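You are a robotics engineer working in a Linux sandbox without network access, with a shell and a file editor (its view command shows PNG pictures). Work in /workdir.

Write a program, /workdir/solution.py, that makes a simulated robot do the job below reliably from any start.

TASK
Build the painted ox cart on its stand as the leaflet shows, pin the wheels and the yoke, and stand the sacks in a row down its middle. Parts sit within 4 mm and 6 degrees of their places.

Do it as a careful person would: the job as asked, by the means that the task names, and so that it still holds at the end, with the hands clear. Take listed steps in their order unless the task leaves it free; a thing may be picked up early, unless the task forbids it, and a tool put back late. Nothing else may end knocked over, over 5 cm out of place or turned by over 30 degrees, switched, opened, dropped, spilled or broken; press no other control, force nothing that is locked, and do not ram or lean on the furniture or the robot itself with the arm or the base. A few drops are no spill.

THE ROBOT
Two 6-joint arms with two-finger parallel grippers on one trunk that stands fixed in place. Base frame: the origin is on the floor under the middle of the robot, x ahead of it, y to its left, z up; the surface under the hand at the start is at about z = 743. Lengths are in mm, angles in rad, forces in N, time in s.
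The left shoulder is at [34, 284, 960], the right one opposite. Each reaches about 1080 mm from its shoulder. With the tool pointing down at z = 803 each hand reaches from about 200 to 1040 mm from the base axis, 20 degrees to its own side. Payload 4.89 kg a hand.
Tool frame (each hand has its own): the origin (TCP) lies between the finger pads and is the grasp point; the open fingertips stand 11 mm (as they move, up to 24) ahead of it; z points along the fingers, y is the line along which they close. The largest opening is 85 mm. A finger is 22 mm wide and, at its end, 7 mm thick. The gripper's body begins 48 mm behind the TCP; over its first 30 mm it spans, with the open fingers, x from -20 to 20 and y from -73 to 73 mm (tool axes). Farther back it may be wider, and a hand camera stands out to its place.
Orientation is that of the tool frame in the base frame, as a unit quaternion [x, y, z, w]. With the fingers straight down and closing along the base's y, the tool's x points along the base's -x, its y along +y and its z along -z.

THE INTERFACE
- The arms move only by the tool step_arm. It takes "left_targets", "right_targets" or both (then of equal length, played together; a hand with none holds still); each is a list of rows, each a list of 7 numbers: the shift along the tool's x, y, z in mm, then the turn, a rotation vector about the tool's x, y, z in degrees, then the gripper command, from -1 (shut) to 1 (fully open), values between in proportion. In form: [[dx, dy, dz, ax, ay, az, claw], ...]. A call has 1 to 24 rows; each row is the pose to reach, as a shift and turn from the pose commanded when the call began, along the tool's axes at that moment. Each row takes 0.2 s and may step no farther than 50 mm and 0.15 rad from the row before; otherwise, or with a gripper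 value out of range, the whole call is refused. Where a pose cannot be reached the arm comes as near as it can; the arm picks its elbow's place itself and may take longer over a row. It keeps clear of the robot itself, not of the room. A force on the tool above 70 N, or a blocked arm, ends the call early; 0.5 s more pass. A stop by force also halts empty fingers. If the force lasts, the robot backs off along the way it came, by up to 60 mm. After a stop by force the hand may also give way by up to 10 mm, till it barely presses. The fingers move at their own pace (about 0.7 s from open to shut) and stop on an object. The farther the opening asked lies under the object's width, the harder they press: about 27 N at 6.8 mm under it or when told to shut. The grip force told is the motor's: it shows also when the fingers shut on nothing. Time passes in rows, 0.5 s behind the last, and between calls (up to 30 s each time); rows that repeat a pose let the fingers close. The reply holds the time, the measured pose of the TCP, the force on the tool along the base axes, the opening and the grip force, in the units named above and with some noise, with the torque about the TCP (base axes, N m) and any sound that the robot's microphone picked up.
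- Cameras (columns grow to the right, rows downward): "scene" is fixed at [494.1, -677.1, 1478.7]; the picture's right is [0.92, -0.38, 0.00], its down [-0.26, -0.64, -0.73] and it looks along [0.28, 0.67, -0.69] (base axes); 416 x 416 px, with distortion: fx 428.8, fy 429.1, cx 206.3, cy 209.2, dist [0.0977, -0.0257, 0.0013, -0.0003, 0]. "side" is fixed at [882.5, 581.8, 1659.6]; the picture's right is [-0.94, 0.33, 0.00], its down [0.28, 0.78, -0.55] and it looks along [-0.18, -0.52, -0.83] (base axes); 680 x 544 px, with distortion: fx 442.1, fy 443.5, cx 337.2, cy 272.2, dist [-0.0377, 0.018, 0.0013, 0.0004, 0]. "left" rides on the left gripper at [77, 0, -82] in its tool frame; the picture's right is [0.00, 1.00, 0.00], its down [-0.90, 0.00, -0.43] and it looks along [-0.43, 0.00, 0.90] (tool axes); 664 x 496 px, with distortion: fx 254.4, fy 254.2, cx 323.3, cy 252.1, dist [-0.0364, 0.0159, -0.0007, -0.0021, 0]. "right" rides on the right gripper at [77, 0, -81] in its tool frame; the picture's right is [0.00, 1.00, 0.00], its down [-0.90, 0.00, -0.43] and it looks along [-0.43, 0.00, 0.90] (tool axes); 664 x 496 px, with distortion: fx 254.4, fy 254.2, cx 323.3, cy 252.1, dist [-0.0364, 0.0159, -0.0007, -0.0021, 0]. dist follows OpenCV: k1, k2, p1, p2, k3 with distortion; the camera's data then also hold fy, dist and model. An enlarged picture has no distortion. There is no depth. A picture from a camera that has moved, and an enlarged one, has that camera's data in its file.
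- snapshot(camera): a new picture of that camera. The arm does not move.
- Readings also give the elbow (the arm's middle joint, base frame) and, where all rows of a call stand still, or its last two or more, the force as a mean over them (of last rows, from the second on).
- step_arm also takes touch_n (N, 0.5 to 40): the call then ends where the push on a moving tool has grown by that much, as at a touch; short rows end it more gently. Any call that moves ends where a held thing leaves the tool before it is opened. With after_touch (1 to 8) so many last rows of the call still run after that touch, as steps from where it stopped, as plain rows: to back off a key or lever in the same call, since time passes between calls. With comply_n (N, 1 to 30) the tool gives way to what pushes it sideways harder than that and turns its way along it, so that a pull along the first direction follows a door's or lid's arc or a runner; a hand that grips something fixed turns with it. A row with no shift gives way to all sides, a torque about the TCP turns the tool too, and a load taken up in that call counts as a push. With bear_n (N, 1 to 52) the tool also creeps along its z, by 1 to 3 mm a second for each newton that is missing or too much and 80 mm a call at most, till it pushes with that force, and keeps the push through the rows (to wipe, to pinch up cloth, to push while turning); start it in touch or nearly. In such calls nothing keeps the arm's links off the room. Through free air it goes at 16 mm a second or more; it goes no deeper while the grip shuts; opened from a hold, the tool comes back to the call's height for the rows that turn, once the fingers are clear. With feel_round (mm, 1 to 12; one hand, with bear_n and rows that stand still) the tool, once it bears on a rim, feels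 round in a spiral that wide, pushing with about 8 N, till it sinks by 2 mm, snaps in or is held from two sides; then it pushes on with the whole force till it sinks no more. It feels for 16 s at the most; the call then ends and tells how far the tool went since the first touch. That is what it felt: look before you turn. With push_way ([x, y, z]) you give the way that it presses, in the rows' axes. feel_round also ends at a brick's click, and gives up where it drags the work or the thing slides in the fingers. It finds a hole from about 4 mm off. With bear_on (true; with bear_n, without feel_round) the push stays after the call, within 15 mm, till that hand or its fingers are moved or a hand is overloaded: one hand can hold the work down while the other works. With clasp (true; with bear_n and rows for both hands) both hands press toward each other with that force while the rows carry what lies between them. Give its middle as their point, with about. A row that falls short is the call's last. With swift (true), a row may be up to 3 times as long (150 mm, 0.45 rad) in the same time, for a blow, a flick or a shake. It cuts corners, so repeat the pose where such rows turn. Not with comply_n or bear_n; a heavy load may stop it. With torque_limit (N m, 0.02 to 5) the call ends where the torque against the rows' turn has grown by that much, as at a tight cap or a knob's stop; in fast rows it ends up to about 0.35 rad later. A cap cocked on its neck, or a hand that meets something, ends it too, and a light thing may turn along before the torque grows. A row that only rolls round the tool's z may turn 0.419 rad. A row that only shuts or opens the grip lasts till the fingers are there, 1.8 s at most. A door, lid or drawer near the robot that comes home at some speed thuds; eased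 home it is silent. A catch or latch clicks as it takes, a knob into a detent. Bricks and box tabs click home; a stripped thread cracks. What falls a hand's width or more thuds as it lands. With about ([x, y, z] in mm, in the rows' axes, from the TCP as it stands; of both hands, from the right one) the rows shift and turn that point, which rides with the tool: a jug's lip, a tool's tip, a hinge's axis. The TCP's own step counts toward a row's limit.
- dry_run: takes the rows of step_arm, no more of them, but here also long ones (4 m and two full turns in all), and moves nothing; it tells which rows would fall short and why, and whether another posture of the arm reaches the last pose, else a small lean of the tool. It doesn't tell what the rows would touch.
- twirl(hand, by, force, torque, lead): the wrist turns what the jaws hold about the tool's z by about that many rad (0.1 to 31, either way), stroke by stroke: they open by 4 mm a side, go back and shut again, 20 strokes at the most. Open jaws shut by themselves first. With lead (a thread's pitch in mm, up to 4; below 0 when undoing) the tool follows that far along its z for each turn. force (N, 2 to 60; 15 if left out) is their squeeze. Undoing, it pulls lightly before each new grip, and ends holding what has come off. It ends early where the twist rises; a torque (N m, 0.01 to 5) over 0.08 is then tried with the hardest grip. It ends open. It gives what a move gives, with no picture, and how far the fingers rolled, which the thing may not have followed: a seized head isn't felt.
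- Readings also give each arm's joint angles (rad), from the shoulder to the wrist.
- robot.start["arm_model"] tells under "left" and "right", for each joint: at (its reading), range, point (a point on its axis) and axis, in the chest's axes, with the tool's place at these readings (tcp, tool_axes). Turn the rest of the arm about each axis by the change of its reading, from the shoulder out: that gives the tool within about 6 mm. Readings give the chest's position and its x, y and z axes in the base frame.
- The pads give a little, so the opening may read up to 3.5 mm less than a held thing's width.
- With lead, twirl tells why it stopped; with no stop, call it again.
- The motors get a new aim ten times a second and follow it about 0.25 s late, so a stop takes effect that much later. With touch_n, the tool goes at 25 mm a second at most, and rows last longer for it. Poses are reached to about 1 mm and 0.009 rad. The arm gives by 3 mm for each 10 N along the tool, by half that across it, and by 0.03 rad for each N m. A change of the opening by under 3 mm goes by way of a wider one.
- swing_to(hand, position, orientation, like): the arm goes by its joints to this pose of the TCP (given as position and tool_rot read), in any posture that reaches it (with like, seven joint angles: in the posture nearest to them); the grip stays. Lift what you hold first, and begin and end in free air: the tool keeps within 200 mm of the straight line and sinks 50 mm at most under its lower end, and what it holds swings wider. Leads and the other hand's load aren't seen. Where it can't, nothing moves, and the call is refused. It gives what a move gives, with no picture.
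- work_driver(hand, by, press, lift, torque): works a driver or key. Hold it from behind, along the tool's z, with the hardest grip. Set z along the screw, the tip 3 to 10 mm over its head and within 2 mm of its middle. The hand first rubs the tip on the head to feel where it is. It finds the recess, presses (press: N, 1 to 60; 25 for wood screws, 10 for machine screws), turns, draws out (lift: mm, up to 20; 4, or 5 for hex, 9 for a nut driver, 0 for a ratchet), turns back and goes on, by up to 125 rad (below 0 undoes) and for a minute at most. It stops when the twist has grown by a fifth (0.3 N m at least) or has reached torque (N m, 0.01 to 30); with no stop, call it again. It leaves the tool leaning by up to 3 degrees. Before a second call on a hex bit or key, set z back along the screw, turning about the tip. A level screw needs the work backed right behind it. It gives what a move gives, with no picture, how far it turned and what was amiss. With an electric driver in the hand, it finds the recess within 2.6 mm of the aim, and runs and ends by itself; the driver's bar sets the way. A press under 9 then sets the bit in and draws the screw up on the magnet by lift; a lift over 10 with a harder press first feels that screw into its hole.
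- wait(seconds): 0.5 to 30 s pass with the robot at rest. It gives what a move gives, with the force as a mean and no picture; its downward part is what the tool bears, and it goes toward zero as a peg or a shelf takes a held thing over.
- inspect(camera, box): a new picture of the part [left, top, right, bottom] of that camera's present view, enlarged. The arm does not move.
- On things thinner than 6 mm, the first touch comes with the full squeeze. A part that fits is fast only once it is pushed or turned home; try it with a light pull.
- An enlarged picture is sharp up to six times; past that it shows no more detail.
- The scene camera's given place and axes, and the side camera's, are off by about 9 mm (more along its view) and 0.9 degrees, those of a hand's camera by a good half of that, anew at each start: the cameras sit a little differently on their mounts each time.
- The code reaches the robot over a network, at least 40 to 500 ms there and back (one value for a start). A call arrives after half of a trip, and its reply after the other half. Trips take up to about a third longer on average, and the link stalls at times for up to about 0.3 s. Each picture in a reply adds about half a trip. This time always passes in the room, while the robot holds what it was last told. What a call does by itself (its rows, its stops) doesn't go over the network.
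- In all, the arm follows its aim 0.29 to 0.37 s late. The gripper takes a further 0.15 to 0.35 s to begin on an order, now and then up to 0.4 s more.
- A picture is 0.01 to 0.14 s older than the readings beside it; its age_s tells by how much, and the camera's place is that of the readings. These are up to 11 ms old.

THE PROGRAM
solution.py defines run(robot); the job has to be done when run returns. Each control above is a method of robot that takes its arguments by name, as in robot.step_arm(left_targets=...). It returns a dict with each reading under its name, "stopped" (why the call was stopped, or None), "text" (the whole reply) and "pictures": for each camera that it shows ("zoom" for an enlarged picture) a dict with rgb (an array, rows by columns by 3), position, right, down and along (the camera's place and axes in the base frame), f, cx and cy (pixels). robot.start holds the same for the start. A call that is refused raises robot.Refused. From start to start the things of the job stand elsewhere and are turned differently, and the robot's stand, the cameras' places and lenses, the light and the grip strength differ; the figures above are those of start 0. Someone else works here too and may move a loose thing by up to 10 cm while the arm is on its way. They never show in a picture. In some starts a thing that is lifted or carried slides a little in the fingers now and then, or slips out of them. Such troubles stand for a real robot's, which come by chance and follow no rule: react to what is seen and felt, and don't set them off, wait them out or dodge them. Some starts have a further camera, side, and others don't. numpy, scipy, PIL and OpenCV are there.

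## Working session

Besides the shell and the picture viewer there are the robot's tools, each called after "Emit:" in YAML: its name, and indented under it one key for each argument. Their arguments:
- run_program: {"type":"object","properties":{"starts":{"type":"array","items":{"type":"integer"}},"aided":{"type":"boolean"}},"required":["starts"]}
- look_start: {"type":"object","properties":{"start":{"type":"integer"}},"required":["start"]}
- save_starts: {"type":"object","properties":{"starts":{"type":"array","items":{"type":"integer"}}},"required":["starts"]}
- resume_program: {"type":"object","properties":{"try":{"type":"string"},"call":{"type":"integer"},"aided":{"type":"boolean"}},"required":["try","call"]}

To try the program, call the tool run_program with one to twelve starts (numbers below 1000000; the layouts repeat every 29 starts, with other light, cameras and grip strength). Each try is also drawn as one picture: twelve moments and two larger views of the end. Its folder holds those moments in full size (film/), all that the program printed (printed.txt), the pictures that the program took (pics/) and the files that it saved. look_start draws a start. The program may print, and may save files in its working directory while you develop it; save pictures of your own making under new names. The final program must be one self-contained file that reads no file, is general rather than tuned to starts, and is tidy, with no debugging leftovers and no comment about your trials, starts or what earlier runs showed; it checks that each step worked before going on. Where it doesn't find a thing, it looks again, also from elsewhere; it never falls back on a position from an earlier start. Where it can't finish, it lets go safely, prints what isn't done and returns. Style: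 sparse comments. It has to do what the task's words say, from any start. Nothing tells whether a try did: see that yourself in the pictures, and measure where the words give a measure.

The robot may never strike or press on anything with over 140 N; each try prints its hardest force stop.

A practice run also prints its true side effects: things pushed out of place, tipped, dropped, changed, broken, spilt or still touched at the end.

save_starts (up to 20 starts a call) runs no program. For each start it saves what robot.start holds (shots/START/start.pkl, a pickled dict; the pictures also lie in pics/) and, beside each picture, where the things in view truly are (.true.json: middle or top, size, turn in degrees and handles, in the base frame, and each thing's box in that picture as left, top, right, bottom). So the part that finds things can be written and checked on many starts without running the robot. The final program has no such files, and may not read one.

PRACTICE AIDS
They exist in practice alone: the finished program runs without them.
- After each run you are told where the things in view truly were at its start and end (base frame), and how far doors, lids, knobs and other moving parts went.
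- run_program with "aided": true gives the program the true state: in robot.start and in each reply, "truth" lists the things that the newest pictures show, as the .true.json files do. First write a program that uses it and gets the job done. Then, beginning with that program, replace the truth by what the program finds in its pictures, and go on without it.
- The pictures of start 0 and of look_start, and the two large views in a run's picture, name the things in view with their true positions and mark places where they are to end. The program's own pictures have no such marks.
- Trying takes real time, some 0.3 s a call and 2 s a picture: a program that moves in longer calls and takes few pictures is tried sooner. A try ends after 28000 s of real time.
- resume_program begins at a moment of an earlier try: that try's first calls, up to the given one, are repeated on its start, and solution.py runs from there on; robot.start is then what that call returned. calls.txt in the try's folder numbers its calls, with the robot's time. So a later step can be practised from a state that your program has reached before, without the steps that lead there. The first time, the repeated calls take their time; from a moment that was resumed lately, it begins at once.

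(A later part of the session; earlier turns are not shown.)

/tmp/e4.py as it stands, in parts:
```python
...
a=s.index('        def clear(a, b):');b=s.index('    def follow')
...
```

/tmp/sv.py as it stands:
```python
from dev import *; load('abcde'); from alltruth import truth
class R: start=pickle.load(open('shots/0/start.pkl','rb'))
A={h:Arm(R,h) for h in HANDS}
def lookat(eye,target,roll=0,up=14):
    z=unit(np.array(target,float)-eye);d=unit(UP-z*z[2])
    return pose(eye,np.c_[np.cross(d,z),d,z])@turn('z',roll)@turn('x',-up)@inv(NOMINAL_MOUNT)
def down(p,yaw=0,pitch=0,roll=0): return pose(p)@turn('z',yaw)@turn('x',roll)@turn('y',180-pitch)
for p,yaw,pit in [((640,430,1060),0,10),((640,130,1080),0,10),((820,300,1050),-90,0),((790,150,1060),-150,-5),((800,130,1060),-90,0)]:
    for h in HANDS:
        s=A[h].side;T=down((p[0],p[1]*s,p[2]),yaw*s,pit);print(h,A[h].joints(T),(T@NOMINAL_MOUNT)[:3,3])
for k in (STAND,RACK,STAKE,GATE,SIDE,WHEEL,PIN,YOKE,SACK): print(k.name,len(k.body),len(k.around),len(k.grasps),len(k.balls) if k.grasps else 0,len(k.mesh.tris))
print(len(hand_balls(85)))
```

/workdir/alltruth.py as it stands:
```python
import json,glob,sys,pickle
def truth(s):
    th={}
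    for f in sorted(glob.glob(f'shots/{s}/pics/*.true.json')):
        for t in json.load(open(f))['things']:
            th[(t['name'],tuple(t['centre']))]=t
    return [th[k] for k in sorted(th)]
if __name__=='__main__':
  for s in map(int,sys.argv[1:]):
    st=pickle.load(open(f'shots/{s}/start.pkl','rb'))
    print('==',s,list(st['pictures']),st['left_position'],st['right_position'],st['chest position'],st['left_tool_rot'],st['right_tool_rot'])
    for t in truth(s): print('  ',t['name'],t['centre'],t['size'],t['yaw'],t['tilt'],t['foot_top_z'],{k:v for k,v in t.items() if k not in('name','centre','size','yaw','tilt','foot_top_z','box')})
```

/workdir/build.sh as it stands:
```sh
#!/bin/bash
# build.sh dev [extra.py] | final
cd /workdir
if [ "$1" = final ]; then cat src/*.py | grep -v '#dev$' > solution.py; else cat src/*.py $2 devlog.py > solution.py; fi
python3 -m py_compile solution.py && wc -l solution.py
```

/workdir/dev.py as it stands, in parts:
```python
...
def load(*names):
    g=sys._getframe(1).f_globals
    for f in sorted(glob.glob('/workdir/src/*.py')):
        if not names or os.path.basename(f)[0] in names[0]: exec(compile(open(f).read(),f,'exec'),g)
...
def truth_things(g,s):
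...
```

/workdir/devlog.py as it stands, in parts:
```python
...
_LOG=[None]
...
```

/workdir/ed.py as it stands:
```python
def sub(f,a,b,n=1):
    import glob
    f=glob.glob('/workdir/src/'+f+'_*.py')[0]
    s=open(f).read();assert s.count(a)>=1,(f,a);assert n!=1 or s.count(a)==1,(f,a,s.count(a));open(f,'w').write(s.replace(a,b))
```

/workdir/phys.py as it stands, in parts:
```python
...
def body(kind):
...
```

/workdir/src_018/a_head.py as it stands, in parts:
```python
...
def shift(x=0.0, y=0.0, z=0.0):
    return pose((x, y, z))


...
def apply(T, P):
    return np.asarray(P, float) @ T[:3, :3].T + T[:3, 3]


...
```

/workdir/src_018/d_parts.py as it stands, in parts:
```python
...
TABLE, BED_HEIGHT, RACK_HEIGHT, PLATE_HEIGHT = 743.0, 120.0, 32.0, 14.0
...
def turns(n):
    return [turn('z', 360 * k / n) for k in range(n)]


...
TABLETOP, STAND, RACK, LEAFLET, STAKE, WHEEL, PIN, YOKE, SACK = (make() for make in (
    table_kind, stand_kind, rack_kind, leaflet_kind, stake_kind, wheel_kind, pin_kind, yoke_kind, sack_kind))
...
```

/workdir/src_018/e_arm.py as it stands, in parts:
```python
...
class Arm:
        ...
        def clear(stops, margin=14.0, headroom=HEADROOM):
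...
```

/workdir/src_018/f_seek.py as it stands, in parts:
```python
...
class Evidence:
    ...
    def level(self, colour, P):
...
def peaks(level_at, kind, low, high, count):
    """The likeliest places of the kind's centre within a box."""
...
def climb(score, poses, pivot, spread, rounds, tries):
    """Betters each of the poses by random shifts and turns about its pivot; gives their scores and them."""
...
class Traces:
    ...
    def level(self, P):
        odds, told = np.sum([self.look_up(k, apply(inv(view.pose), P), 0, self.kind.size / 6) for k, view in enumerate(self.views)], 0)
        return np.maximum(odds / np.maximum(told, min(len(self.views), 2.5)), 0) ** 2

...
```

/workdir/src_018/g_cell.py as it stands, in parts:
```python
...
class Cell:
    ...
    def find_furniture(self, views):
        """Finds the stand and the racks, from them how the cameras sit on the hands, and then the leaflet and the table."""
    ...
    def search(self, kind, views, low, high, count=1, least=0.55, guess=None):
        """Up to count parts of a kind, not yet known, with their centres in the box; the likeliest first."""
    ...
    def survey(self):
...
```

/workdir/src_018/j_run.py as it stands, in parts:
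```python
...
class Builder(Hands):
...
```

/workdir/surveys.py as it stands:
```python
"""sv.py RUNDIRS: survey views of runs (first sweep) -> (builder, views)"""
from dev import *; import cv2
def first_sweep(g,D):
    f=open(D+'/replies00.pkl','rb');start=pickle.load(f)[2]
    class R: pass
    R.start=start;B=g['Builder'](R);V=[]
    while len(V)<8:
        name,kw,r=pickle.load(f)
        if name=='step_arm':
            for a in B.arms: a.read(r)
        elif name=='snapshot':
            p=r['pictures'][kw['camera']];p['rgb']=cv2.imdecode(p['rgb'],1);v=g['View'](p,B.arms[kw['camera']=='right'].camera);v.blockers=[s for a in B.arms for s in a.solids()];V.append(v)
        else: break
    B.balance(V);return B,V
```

View /tmp/a.png

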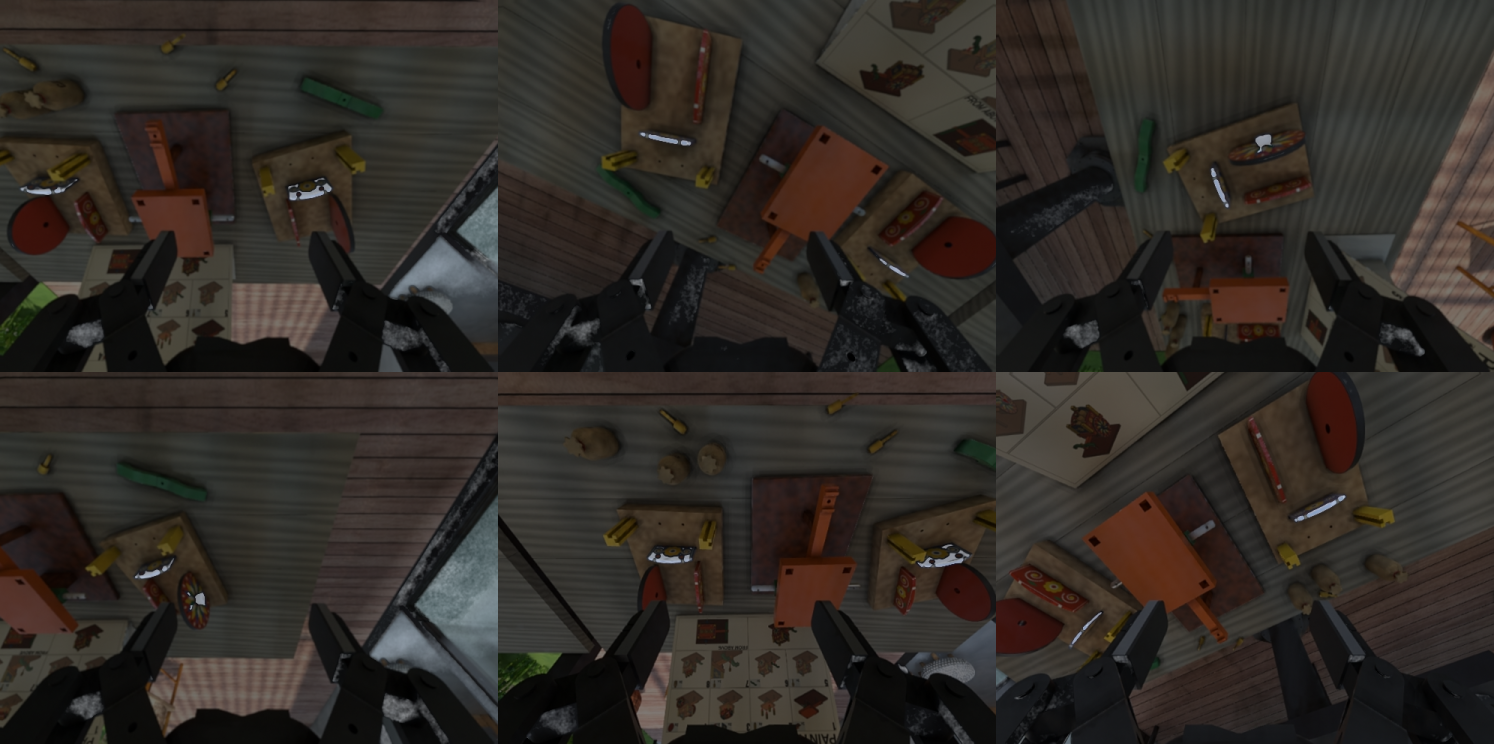

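```bash
cd /workdir; show(){ echo "--- $1"; grep -v "judge\|fits\|seed" runs/018_start$1/notes.txt | awk -v a=$2 -v b=$3 '$1>=a && $1<=b' | cut -c1-190; }; for s in 61 65 85 70 79; do echo $s $(grep -E "mishap|STOP" runs/018_start$s/notes.txt | awk '{print $1}'); done; show 79 150 520 | grep -v "gauge\|insert\|  truth" | head -90
```

```text
61 308 319 358 360 367
65 333 360 360
85 302
70 191 191 270
79 153 246 246 303 327 618
--- 79
153 399s in hand 28 0.8 [-15.68 -0.13 11.97 -0.46 19.51 -0.26]
153 399s mishap
154 404s onward right 2 35 None [669 -459 967]
160 438s in hand 1 0.84 [-15.9 -1.11 11.24 -0.52 19.22 -0.32]
163 446s grip 5.8 [0.23 -0.57 0.12 -0.06 0.07 0.02] [-0.96 -0.91 0.02]
168 460s onward left 1 18.41 None [672 -462 882]
173 469s in hand 1 0.84 [-0.95 1 0.08 0.29 1.7 0.45]
176 478s grip 6.1 [-0.43 -0.4 0.01 -0.08 0.1 0.12] [0.16 -0.14 -0.1]
181 495s onward right 1 4.07 [901 -5.66 891] None
207 544s confirm [0.66 0.82] [0.11 -0.95 -0.15 -0.4 -0.35 0.42]
207 544s == gate left 0.81 True [795 279 789] -> [761 4.16 891] z [-0 -0 -1] 6 0
209 551s sight gate 0.72 [-0.07 0.28 0.01 0.22 -0.01 -0.35]
212 559s grip 6 [-0.04 -0.49 -0.05 -0.32 0.06 0.12] [0.01 0 0.17]
236 609s confirm [0.58 0.82] [0.22 -0.47 -0.57 -0.23 0.07 -0.52]
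236 609s == side left 1.06 True [900 253 786] -> [835 47 888] z [0.25 0.05 -0.97] 6 1
238 618s sight side 0.74 [0.19 0.97 0 -0.03 0.02 -0.19]
241 626s grip 6.2 [0.36 -0.59 -0.34 0.22 -0.01 0.02] [0.38 -1.46 0.05]
246 642s STOP stopped in row 16 (left hand): the held thing left the tool; the commanded pose is now the measured one
246 642s mishap
261 699s close side 2 [[[950 -9.23 757] [0.91 0.37 -0.18] [1.15 0.45]]]
261 699s fallen side [835 49 993] [[950 -9.23 757] [0.91 0.37 -0.18] [-0.36 0.93 0.09]]
271 732s review gate 0.79 [-0.55 0.94 0.49 0.16 -0.06 0.11]
271 732s review stake 0.86 [0.13 -0.52 -0.19 0.24 0.02 -0.05]
271 732s review stake 0.74 [0.35 -0.12 -0.63 0.08 0.11 -0.28]
271 732s review gate 0.84 [-0.15 1.12 -0.29 0.17 0.14 -0.3]
271 732s review stake 0.83 [0.73 1.69 0.11 0.17 -0.41 0.5]
271 732s review stake 0.87 [-0.81 -0.2 0.38 -0.16 0.18 0.43]
271 732s == side right 1.48 True [863 -205 786] -> [834 46 888] z [0.26 -0 -0.97] 6 1
273 738s sight side 0.7 [-2.6 0.29 0 0.08 -0.03 -0.14]
276 746s grip 5.9 [-0.6 -0.42 -0.13 0.35 -0.6 0.04] [-0.14 -1.32 0.19]
293 791s in hand 24 0.72 [-1.92 1.07 0.95 0.42 0.72 0.07]
303 814s confirm [0.65 0.81] [-0.3 0.31 -0.54 -0.31 0.06 -0.05]
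303 814s mishap
307 835s close side 2 [[[950 -8.58 756] [0.91 0.37 -0.18] [0.69 0.14]]]
307 835s looked for side [[950 -8.58 756] [0.91 0.37 -0.18] [0.17 0.65 -0.16]]
317 866s close side 2 [[[950 -8.61 756] [0.91 0.37 -0.18] [0.17 0.06]]]
317 866s looked for side [[950 -8.61 756] [0.91 0.37 -0.18] [-0 -0.03 -0.17]]
327 899s close side 2 [[[951 -9.35 756] [0.91 0.37 -0.18] [0.78 0.09]]]
327 899s looked for side [[951 -9.35 756] [0.91 0.37 -0.18] [0.27 -0.74 -0.01]]
327 899s mishap
331 912s close side 2 [[[951 -9.19 756] [0.91 0.37 -0.18] [0.27 0.11]]]
331 912s looked for side [[951 -9.19 756] [0.91 0.37 -0.18] [0.03 0.16 -0.22]]
336 935s drag [15 25.98 0] [15.1 26.5 0.2] [0 -0.2 2.8]
344 959s close side 2 [[[964 14.93 754] [0.92 0.34 -0.22] [3.58 3.22]]]
344 959s looked for side [[964 14.93 754] [0.92 0.34 -0.22] [-1.19 -2.38 -2.4]]
349 991s drag [0 100 0] [-0.1 20.4 -8.6] [0.3 0.4 -0.3]
358 1017s close side 2 [[[965 14.06 755] [0.92 0.34 -0.21] [21.3 0.39]]]
360 1027s close side 3 [[[965 14.15 755] [0.92 0.34 -0.22] [21.21 0.22]]]
360 1027s looked for side [[965 14.15 755] [0.92 0.34 -0.22] [0.26 -21.18 1.16]]
364 1052s drag [0 100 0] [-0.1 20.4 -7.8] [-0.1 1 -0.5]
372 1074s close side 2 [[[966 14.92 754] [0.92 0.34 -0.21] [19.7 0.62]]]
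375 1088s close side 3 [[[966 14.84 755] [0.92 0.35 -0.19] [19.77 1.44]]]
375 1088s looked for side [[966 14.84 755] [0.92 0.35 -0.19] [1.46 -19.71 -0.1]]
385 1128s close side 2 [[[966 14.17 754] [0.91 0.34 -0.21] [0.71 1.17]]]
385 1128s looked for side [[966 14.17 754] [0.91 0.34 -0.21] [-0.13 -0.67 -0.21]]
395 1167s close side 2 [[[966 13.98 754] [0.92 0.34 -0.19] [0.41 1.02]]]
395 1167s looked for side [[966 13.98 754] [0.92 0.34 -0.19] [0.3 -0.2 -0.18]]
399 1190s drag [0 100 0] [0.1 19.3 -7.9] [-0.1 -1.1 1.5]
407 1210s close side 2 [[[963 12.11 754] [0.93 0.29 -0.21] [21.47 3.4]]]
410 1225s close side 3 [[[963 12.02 755] [0.94 0.29 -0.2] [21.54 3.34]]]
410 1225s looked for side [[963 12.02 755] [0.94 0.29 -0.2] [-3.48 -21.26 0.26]]
415 1250s drag [0 100 0] [-0.8 42 -6.1] [-0.2 0.5 -0.2]
423 1272s close side 2 [[[965 28.6 754] [0.92 0.32 -0.21] [25.81 1.99]]]
426 1286s close side 3 [[[965 28.94 754] [0.92 0.32 -0.22] [25.47 2.14]]]
426 1286s looked for side [[965 28.94 754] [0.92 0.32 -0.22] [3.16 -25.27 -0.09]]
432 1312s drag [0 100 0] [0.1 40 -14] [0.3 0.7 0.4]
443 1351s close side 2 [[[966 32 756] [0.92 0.34 -0.22] [37 1.31]]]
446 1362s close side 3 [[[967 31 755] [0.91 0.33 -0.23] [38 1.59]]]
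446 1362s looked for side [[967 31 755] [0.91 0.33 -0.23] [1.62 -38 1.05]]
452 1384s drag [0 100 0] [-0.4 40 -5.6] [0.1 0.2 -0.4]
461 1412s close side 2 [[[967 36 755] [0.92 0.33 -0.21] [35 1.29]]]
463 1418s close side 3 [[[967 36 754] [0.92 0.33 -0.22] [36 1.17]]]
463 1418s looked for side [[967 36 754] [0.92 0.33 -0.22] [0.93 -36 -1.26]]
468 1443s drag [-25.88 97 0] [-5.1 18.9 -6.5] [-0.1 -0.7 -0.1]
475 1458s close side 2 [[[967 36 755] [0.92 0.32 -0.21] [18.9 0.59]]]
477 1462s close side 3 [[[968 36 754] [0.92 0.33 -0.22] [19.5 0.34]]]
477 1462s looked for side [[968 36 754] [0.92 0.33 -0.22] [5.41 -18.74 -0.09]]
481 1481s drag [0 100 0] [0.1 19.7 -8.6] [0 -0.1 -0.2]
490 1504s close side 2 [[[967 35 755] [0.93 0.31 -0.21] [20.33 1.01]]]
492 1508s close side 3 [[[967 35 754] [0.92 0.32 -0.21] [20.75 1.15]]]
492 1508s looked for side [[967 35 754] [0.92 0.32 -0.21] [-0.33 -20.75 -0.22]]
496 1524s drag [-25.88 97 0] [-4.7 20.1 -5.8] [-0.5 -0.3 -0.1]
504 1541s close side 2 [[[966 36 745] [0.97 0.23 -0] [21.46 13.47]]]
507 1551s close side 3 [[[966 35 746] [0.97 0.23 0] [21.71 13.58]]]
507 1551s looked for side [[966 35 746] [0.97 0.23 0] [3.23 -19.9 -8.04]]
515 1574s drag [0 100 0] [-0.5 100 0] [0.6 -1.8 4.6]
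```

```bash
cd /workdir; show(){ echo "--- $1"; grep -v "judge\|fits\|seed" runs/018_start$1/notes.txt | awk -v a=$2 -v b=$3 '$1>=a && $1<=b' | cut -c1-170; }; show 61 296 400 | grep -v "gauge"; show 65 325 380| grep -v "gauge"; show 85 295 325| grep -v "gauge"; show 70 186 300 | grep -v "gauge\|insert\|review\|truth"
```

```text
--- 61
297 674s insert 0 off [0.06 -0.14 -0.25 0.04 -0.07 -0.18] short 0.49 False then [0.55 0.11 0.01 -0.03 -0.08 -0.33] [-2.8 -3.9 0]
301 679s confirm [0.74 0.72] [0.55 -0.07 0.3 0.02 -0.02 0]
301 679s == pin left 8.97 True [923 193 749] -> [843 50 842] z [-0.03 -0.57 -0.82] 3.5 9
304 692s sight pin 0.91 [0.01 -1.02 1 0.58 -0 -0]
306 696s touch on the way in [0.97 -0.11 -27.45 -0.38 0.16 -0.19] [-0.5 1 2]
308 699s mishap
312 709s   truth [923 179 749] 177 90 off [-1.86 1.7 0.06] tilt 90
312 709s close pin 2 [[[922 194 749] [0.06 1 -0] [0.6 0.69]]]
312 709s looked for pin [[922 194 749] [0.06 1 -0] [0.04 -0.56 0.23]]
312 709s == pin left 9.02 True [922 194 749] -> [843 50 842] z [-0.04 -0.57 -0.82] 3.5 7
315 732s sight pin 0.66 [0.02 0.85 -0.19 -0.32 0.02 0]
317 736s touch on the way in [0.13 0.89 -13.94 -0.18 -0.07 0.08] [0.1 1.3 -0.2]
319 740s mishap
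323 753s   truth [923 179 749] 177 90 off [-1.19 1.08 0.14] tilt 90
323 753s close pin 2 [[[923 193 749] [0.07 1 -0] [0.41 0.15]]]
323 753s looked for pin [[923 193 749] [0.07 1 -0] [-0.16 -0.37 0.04]]
323 753s == pin left 10.85 True [923 193 749] -> [843 50 842] z [-0.02 -0.34 -0.94] 3.5 11
325 760s sight pin 0.72 [0.03 0.18 0.29 0.78 -0.06 -0]
328 767s grip 12.7 [0.09 0.17 0.2 0.07 0.02 0.13] [0.42 0.18 0.02]
348 816s insert 0 off [0.24 0.06 -0.33 -0.15 -0.04 -0.01] short 4.39 False then [-0.11 -0 -0.02 -0.15 -0.04 -0.01] [-0.2 -0.1 0.4]
352 821s confirm [0.8 0.63 0.83] [0.47 0.1 -0.36 -0.07 3.31 0]
352 821s == pin left 20.03 False [834 103 750] -> [835 -142 843] z [-0.04 -0.34 -0.94] 6 39
355 862s sight pin 0.57 [0.01 -2.36 0.56 -0.42 0 0.03]
358 869s STOP stopped in row 1 (left hand): the held thing left the tool; the commanded pose is now the measured one
360 874s mishap
360 874s == pin left 21 False [834 105 750] -> [835 -142 843] z [-0.05 -0.34 -0.94] 6 33
362 906s sight pin 0.37 [-0.06 4.74 -1.34 4.73 -0.03 -0.3]
365 914s grip 17.7 [-0.65 -0.03 -3.14 -0.27 0.4 -0.02] [1.11 1.13 3.72]
367 919s mishap
372 934s   truth [810 95 749] 97 90 off [-1.79 -0.93 0.17] tilt 90
372 934s close pin 2 [[[821 97 749] [0.98 0.2 -0] [12.75 5.92]]]
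375 952s   truth [810 95 749] 97 90 off [-1.98 -0.95 0.4] tilt 90
375 952s close pin 3 [[[821 97 749] [0.98 0.2 -0.01] [12.93 5.79]]]
375 952s looked for pin [[821 97 749] [0.98 0.2 -0.01] [-12.12 -4.49 -0.26]]
375 952s == pin left 20.78 False [821 97 749] -> [835 -142 843] z [0.01 -0.09 -1] 6 51
378 990s sight pin 0.88 [0.02 0.6 0.74 0.03 -0.01 0.01]
381 998s grip 43 [0.87 0.1 -0.14 -0.11 0.06 -0.08] [-0.01 -0.19 0.12]
384 1003s onward left 1 14.17 [580 383 749] None
395 1057s   truth [588 394 749] -45 90 off [-1.4 1.15 0.88] tilt 90
395 1057s close pin 2 [[[577 386 750] [-0.71 -0.7 -0.01] [3.43 0.46]]]
395 1057s looked for pin [[577 386 750] [-0.71 -0.7 -0.01] [-2.14 2.56 0.79]]
395 1057s == pin right 6.13 True [577 386 750] -> [835 -142 843] z [0.51 0.5 -0.7] 6 5
397 1067s sight pin 0.74 [0.02 0.09 1.17 -0 0.01 -0]
400 1074s grip 12 [-0.77 -0.34 -0.13 -0.4 -0.25 0.14] [0.03 0.08 -0.06]
--- 65
325 844s confirm [0.7 0.61 0.72] [1 0.12 -0.03 -0.41 2 0]
325 844s == pin left 19.5 False [886 192 749] -> [847 151 843] z [-0.02 -0.08 -1] 6 39
328 884s sight pin 0.9 [0.04 0.43 0.63 0.05 -0.05 0]
331 893s grip 0 [0.5 0.21 0.11 -0.02 0.27 -0.37] [0.42 0.09 -0.04]
333 898s mishap
338 916s close pin 2 []
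341 932s close pin 3 []
347 958s   truth [774 199 749] 80 90 off [0.86 -1.2 -0.04] tilt 90
352 981s   truth [774 199 749] 80 90 off [0.81 -0.65 -0.01] tilt 90
352 981s close pin 2 [[[788 196 749] [0.98 -0.17 -0] [0.6 0.27]]]
352 981s looked for pin [[788 196 749] [0.98 -0.17 -0] [-99 4.17 0.08]]
352 981s == pin left 20.03 False [788 196 749] -> [847 151 843] z [0.01 0.09 -1] 6 52
355 1020s sight pin 0.95 [0.02 0.39 0.98 0.08 -0.03 0]
358 1029s grip 43 [-0.2 -0.24 -0.59 -0.07 0.12 0.18] [-0.19 0.11 0]
360 1033s STOP stopped in row 4 (left hand): the held thing left the tool; the commanded pose is now the measured one
360 1033s mishap
370 1066s   truth [776 199 749] 81 90 off [0.07 -1.77 -0.02] tilt 90
377 1100s   truth [776 199 749] 81 90 off [0.79 -0.86 0.17] tilt 91
377 1100s close pin 2 [[[790 196 749] [0.99 -0.15 -0.01] [1.13 0.86]]]
377 1100s fallen pin [788 196 780] [[790 196 749] [0.99 -0.15 -0.01] [0.01 -0 1]]
377 1100s == pin left 20.2 False [790 196 749] -> [847 151 843] z [0.32 -0.05 -0.94] 6 24
--- 85
295 697s confirm [0.83 0.67] [0.68 0.17 0.64 0.05 0.1 0]
295 697s == pin right 7.21 True [584 178 749] -> [842 -67 842] z [0.37 0.6 -0.71] 6 5
297 706s sight pin 0.85 [0.07 -0.09 -1.39 0.44 -0.02 0]
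300 714s grip 0 [-0.34 -0.01 0.25 -0.4 -0.08 0.15] [0.06 0.1 -0.06]
302 718s mishap
306 726s close pin 2 []
309 740s close pin 3 []
317 768s   truth [610 112 749] -43 90 off [0.93 0.24 0.79] tilt 93
324 795s   truth [610 112 749] -43 90 off [0.59 -0.17 -1.4] tilt 90
324 795s close pin 2 [[[602 102 748] [-0.68 -0.73 0] [1.63 2.93]]]
324 795s looked for pin [[602 102 748] [-0.68 -0.73 0] [16.68 -76 -1.31]]
324 795s == pin right 23.24 False [602 102 748] -> [842 -67 842] z [0.06 -0.06 -1] 2 52
--- 70
188 407s grip 6 [-0.18 -0.04 0.59 0.18 0.04 0.26] [0.25 0.36 0.09]
191 415s STOP stopped in row 17 (left hand): the held thing left the tool; the commanded pose is now the measured one
191 415s mishap
204 450s close side 2 [[[929 -29.15 746] [0.11 0.99 -0] [8.59 9.25]]]
206 457s close side 3 [[[929 -29.27 746] [0.11 0.99 -0] [8.45 9.11]]]
206 457s fallen side [642 -37 989] [[929 -29.27 746] [0.11 0.99 -0] [0.99 -0.11 0]]
215 487s == side right 0.54 True [906 -313 786] -> [642 -38 888] z [0 -0 -1] 6 0
218 496s sight side 0.91 [-0.48 0.08 0 -0.01 0.02 0.01]
221 503s grip 6.1 [-0.65 -0.04 -0.08 -0.36 0.22 -0.16] [0.09 0.53 0.08]
243 546s confirm [0.77 0.86] [0.6 0.07 -0.58 0.23 -0.04 0.37]
243 546s == side left 59 False [929 -29.27 746] -> [633 -133 888] z [0.34 -0.04 -0.94] 6 65
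246 588s sight side 0.76 [0.42 0.03 -0.22 0.06 -0.06 0.2]
249 596s grip 58 [0.03 0.33 -0.32 -0.06 -0.22 0.35] [0.08 -0.11 -0.09]
252 600s onward left 1 51 [804 414 746] None
262 649s close side 2 [[[805 415 746] [0 1 0] [1.02 0.25]]]
262 649s looked for side [[805 415 746] [0 1 0] [0.78 0.62 0.22]]
262 649s == side left 50 False [805 415 746] -> [633 -133 888] z [-0.34 0 -0.94] 6 66
265 686s sight side 0.83 [0.09 0.07 0.09 -0.01 0.06 0.21]
268 695s grip 0.2 [0.59 0.73 -9.09 0.12 -0.31 -0.03] [0.34 -0.33 14.64]
270 700s mishap
274 713s close side 2 [[[800 375 746] [0.08 1 0] [40 4.14]]]
277 726s close side 3 [[[800 375 746] [0.08 1 -0] [40 4.35]]]
277 726s looked for side [[800 375 746] [0.08 1 -0] [-5.35 -40 0.06]]
277 726s == side left 58 False [800 375 746] -> [633 -133 888] z [-0 -0 -1] 6 19
279 761s sight side 0.8 [0.29 0.01 0.47 -0.01 -0.14 0.1]
282 769s grip 60 [-0.29 -0.45 -0.29 -0.5 -0.16 -0.28] [-0.06 0.07 0.19]
285 774s onward left 1 52 [707 434 746] None
294 823s close side 2 [[[706 433 746] [0 1 0] [0.85 0.08]]]
294 823s looked for side [[706 433 746] [0 1 0] [-0.79 -0.23 0.21]]
294 823s == side left 51 False [706 433 746] -> [633 -133 888] z [0.34 0 -0.94] 6 69
296 858s sight side 0.85 [0.08 -0.03 0.31 -0.03 0.07 0.13]
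299 866s grip 58 [-0.24 -0.38 -0.29 -0.06 -0.04 -0.47] [0.07 0 0.19]
```

```bash
cd /workdir; show(){ echo "--- $1"; grep -v "judge\|fits\|seed" runs/018_start$1/notes.txt | awk -v a=$2 -v b=$3 '$1>=a && $1<=b' | cut -c1-170; }; show 70 300 365 | grep -v "gauge\|insert\|review\|truth"; show 79 515 620 | grep -v "gauge\|insert\|review\|truth"; grep -c "insert [1-8]" runs/018_start*/notes.txt | tr '\n' ' '; grep -h "insert [3-8]" runs/018_start*/notes.txt | cut -c1-100 | head -30
```

```text
--- 70
302 870s onward left 1 44 None [840 423 1005]
308 910s in hand 22 0.73 [-0.32 1.42 0.59 0.04 -0.34 0.36]
311 919s grip 6.2 [0.47 -0.12 -0.54 -0.05 0.12 -0.12] [0.16 0.14 0.16]
315 928s onward right 1 25.11 None [832 412 963]
320 941s in hand 1 0.92 [-0.24 0.65 1.58 -0.02 -2.25 -1.53]
323 949s grip 5.8 [0.53 0.17 0.01 -0.43 0.28 -0.06] [0.31 -0.08 0.15]
328 964s onward left 1 5.81 [633 -133 888] None
350 1002s confirm [0.53 0.87] [-0.07 1.41 0.8 -1.13 -0.11 0.13]
350 1002s == wheel left 1.56 True [828 205 816] -> [644 -18.06 828] z [0 -0.82 -0.57] 6 2
353 1012s sight wheel 0.87 [0.04 0.21 0.66 -0.13 -0.11 -0.1]
356 1018s grip 28 [-0.52 -0.08 -0.36 0.42 -0.2 0.05] [0.73 0.13 0.58]
--- 79
515 1574s drag [0 100 0] [-0.5 100 0] [0.6 -1.8 4.6]
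522 1590s close side 2 [[[965 135 746] [0.97 0.23 -0.01] [0.77 0.39]]]
522 1590s looked for side [[965 135 746] [0.97 0.23 -0.01] [-0.55 -0.1 0.53]]
522 1590s == side left 28.58 False [965 135 746] -> [829 -49 888] z [0.07 -0.33 -0.94] 6 68
524 1602s sight side 0.9 [-0.23 0.08 0.05 0.02 0.01 0.01]
527 1611s grip 58 [-0.34 -0.16 -0.74 -0.11 0.1 0.07] [-0.02 -0.07 0.06]
530 1615s onward left 1 17.96 None [669 -491 961]
537 1647s in hand 1 0.86 [0.15 0.57 0.33 0.67 -0.07 0.24]
540 1656s grip 6.2 [0.37 -0.53 -1.04 -0.02 -0.08 0.12] [1.48 -0.97 -0.2]
545 1672s onward right 1 1.01 [829 -49 888] None
550 1686s in hand 24 0.69 [1.99 1.24 3.78 0.41 -1.66 -0.15]
554 1692s in hand 24 0.69 [2.31 1.49 4.16 0.41 -1.65 -0.2]
567 1716s confirm [0.68 0.69] [0.14 0.4 -0.65 -0.26 -0 -0.14]
567 1716s == wheel left 1.55 True [883 347 816] -> [836 66 828] z [0.15 -0.8 -0.57] 6 2
569 1723s sight wheel 0.81 [0.03 0.54 1.12 -0.33 -0.05 0.09]
572 1731s grip 28.2 [-0.24 0.01 -0.64 0.21 -0.4 -0.1] [-0.3 -0.15 0.18]
590 1766s confirm [0.75 0.62] [0.76 0.05 0.61 0.45 -0.04 0]
590 1766s == wheel right 1.55 True [861 -299 816] -> [827 -68 828] z [0.01 0.82 -0.57] 6 2
593 1778s sight wheel 0.8 [0.03 -0.28 0.56 0.06 -0.18 0.09]
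596 1786s grip 28.2 [-0.09 0.56 0.12 0.13 -0.2 0.28] [0.51 -0.13 0.21]
615 1827s confirm [0.76 0.72] [0.52 0.18 0.46 -0.02 0.08 0]
615 1827s == pin left 4.71 True [900 194 783] -> [838 95 843] z [0.01 -0.05 -1] 6 1
618 1839s sight pin 0.04 [0.47 0.02 -0.13 0 -0.02 -0]
618 1839s mishap
runs/018_start59/notes.txt:1 runs/018_start60/notes.txt:0 runs/018_start61/notes.txt:1 runs/018_start62/notes.txt:1 runs/018_start63/notes.txt:3 runs/018_start64/notes.txt:0 runs/018_start65/notes.txt:1 runs/018_start66/notes.txt:2 runs/018_start70/notes.txt:6 runs/018_start76/notes.txt:0 runs/018_start79/notes.txt:3 runs/018_start85/notes.txt:3 380 887s insert 3 off [0.28 -0.1 0.46 -0.2 0.16 0.07] short 0.01 False then [0.53 -0.1 0.06 -0.2 0.1
491 1290s insert 3 off [0.27 0.49 -0.26 -0.16 -0.05 -0.05] short 5.22 True then [0.6 0.25 0.02 -0.16
496 1296s insert 4 off [-0.06 0.15 -0.16 -0.16 -0.05 -0.05] short 5.62 True then [-0.73 -0.49 0.02 -
504 1306s insert 5 off [0.13 -0.5 -0.5 -0.01 -0.3 0.13] short 0 False then [0.47 -0.77 0.12 -0.08 -0
463 1235s insert 3 off [-0.58 -0.32 -0.14 0.06 0.11 0.04] short -0.51 False then [-0.31 0.21 -0.01 -
```

```bash
cd /workdir; python3 - <<'E'
from ed import sub
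sub('f','''        (kind, T), places = members[0], []
        pivot = apply(T, kind.body.mean(0))
        for seed in peaks(lambda P: self.level(kind.colour, P), kind, low, high, 3):
            poses = np.array([shift(*seed[:2], TABLE) @ yaw @ members[-1][0].rests[0] @ shift(*-pivot[:2]) for yaw in turns(24)])
            scores = self.score(members, poses)
            best = np.flatnonzero((scores >= np.roll(scores, 1)) & (scores >= np.roll(scores, -1)))
            poses = poses[best[np.argsort(-scores[best])[:6]]]
            places += zip(*climb(lambda poses: self.score(members, poses), poses, pivot, (15, 15, 0, 0, 0, 7), 8, 50))
        return [T for _, T in sorted(places, key=by_gain)[:5]]
''','''        kind, T = members[0]
        pivot, score = apply(T, kind.body.mean(0)), functools.partial(self.score, members)
        ways = np.array(turns(24)) @ members[-1][0].rests[0] @ shift(*-pivot[:2])
        starts = []
        for seed in peaks(lambda P: self.level(kind.colour, P), kind, low, high, 15):
            poses = shift(*seed[:2], TABLE) @ ways
            scores = score(poses)
            best = (scores >= np.roll(scores, 1)) & (scores >= np.roll(scores, -1))
            starts += zip(scores[best], poses[best])
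        if not starts:
            return []
        poses = np.array([T for _, T in sorted(starts, key=by_gain)[:20]])
        return [T for _, T in sorted(zip(*climb(score, poses, pivot, (15, 15, 0, 0, 0, 7), 8, 50)), key=by_gain)[:5]]
''')
E
cat > sv3.py <<'E'
"""sv3.py RUNDIRS: first-sweep survey offline against the saved layout"""
from surveys import *; load()
from alltruth import truth
N=[]
def note(*a): N.append(a)
for D in sys.argv[1:]:
    N.clear();t0=time.time();B,V=first_sweep(globals(),D);ok=B.find_furniture(V);s=int(D.split('start')[1])%29;TT=truth_things(globals(),s)
    lg=[np.round(a[1][-1],2) for a in N if a[0]=='large'];d={a[0]:a for a in N};out=''
    if ok:
        out=f"off {max(min(np.linalg.norm(t.centre-u.centre) for u in TT if u.kind is t.kind) for t in B.things if t.kind in(STAND,RACK)):.0f} furn {np.round(np.array(d['furniture'][1])[[0,1,7]],2)} table {np.round(d['table'][1][::-1][:3],2)} {d['table'][2].round()} leaf {max(k[0] for k in d['leaflet'][1]):.2f}"
        for kind,count in ((YOKE,1),(SACK,3),(PIN,3)):
            F=B.search(kind,V,B.low-(10,10,0),B.high+(0,10,0),count);B.things+=F
            out+=f" {kind.name} "+(str(len(F)) if kind is SACK else str([int(min(np.linalg.norm(t.centre-u.centre) for u in TT if u.kind is kind)) for t in F]))
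    print(D[5:],ok,lg,out,int(time.time()-t0),flush=True)
E
./py sv3.py runs/018_start60 runs/017_start56 runs/018_start59; grep -h "STOP" runs/01[5-8]_*/notes.txt | wc -l; for f in runs/01[3-8]_*/notes.txt; do awk -v f=$f '/ == /{k=$4;n++} /left the tool/{print f,n,k}' $f; done | cut -c6- | sed 's/.notes.txt//' | tr '\n' ';'
```

```text
018_start60 True [np.float64(0.91), np.float64(0.87), np.float64(0.83)] off 2 furn [0.8  0.78 0.79] table [0.84 0.84 0.74] [532.  10.] leaf 0.83 yoke [1] sack 3 pin [1, 1, 2] 27
017_start56 True [np.float64(0.91), np.float64(0.91), np.float64(0.89)] off 2 furn [0.82 0.87 0.85] table [0.9 0.9 0.8] [531.   9.] leaf 0.87 yoke [1] sack 3 pin [1, 2, 1] 27
018_start59 True [np.float64(0.93), np.float64(0.83), np.float64(0.9)] off 2 furn [0.83 0.81 0.82] table [0.89 0.88 0.8 ] [531.   9.] leaf 0.89 yoke [1] sack 3 pin [1, 1, 1] 22
21
013_start12 6 gate;013_start12 15 yoke;013_start5 10 wheel;014_start21 16 wheel;014_start21 23 pin;015_start18 1 stake;016_start18 12 pin;017_start24 8 side;017_start26 13 pin;017_start28 7 side;017_start28 14 pin;017_start56 8 side;017_start56 16 yoke;017_start56 17 yoke;018_start61 14 pin;018_start65 13 pin;018_start70 7 side;018_start79 7 side;
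```

```bash
cd /workdir; cat > sweeponly.py <<'E'
def _build(self):
    self.survey()
    print('survey', _LOG[0].n, 'calls', sorted(collections.Counter(t.kind.name for t in self.things if t.parent is None).items()) if not self.unseen else 'FAILED')
    raise SystemExit
Builder.build=_build
E
./build.sh dev sweeponly.py
```

```text
2695 solution.py
```

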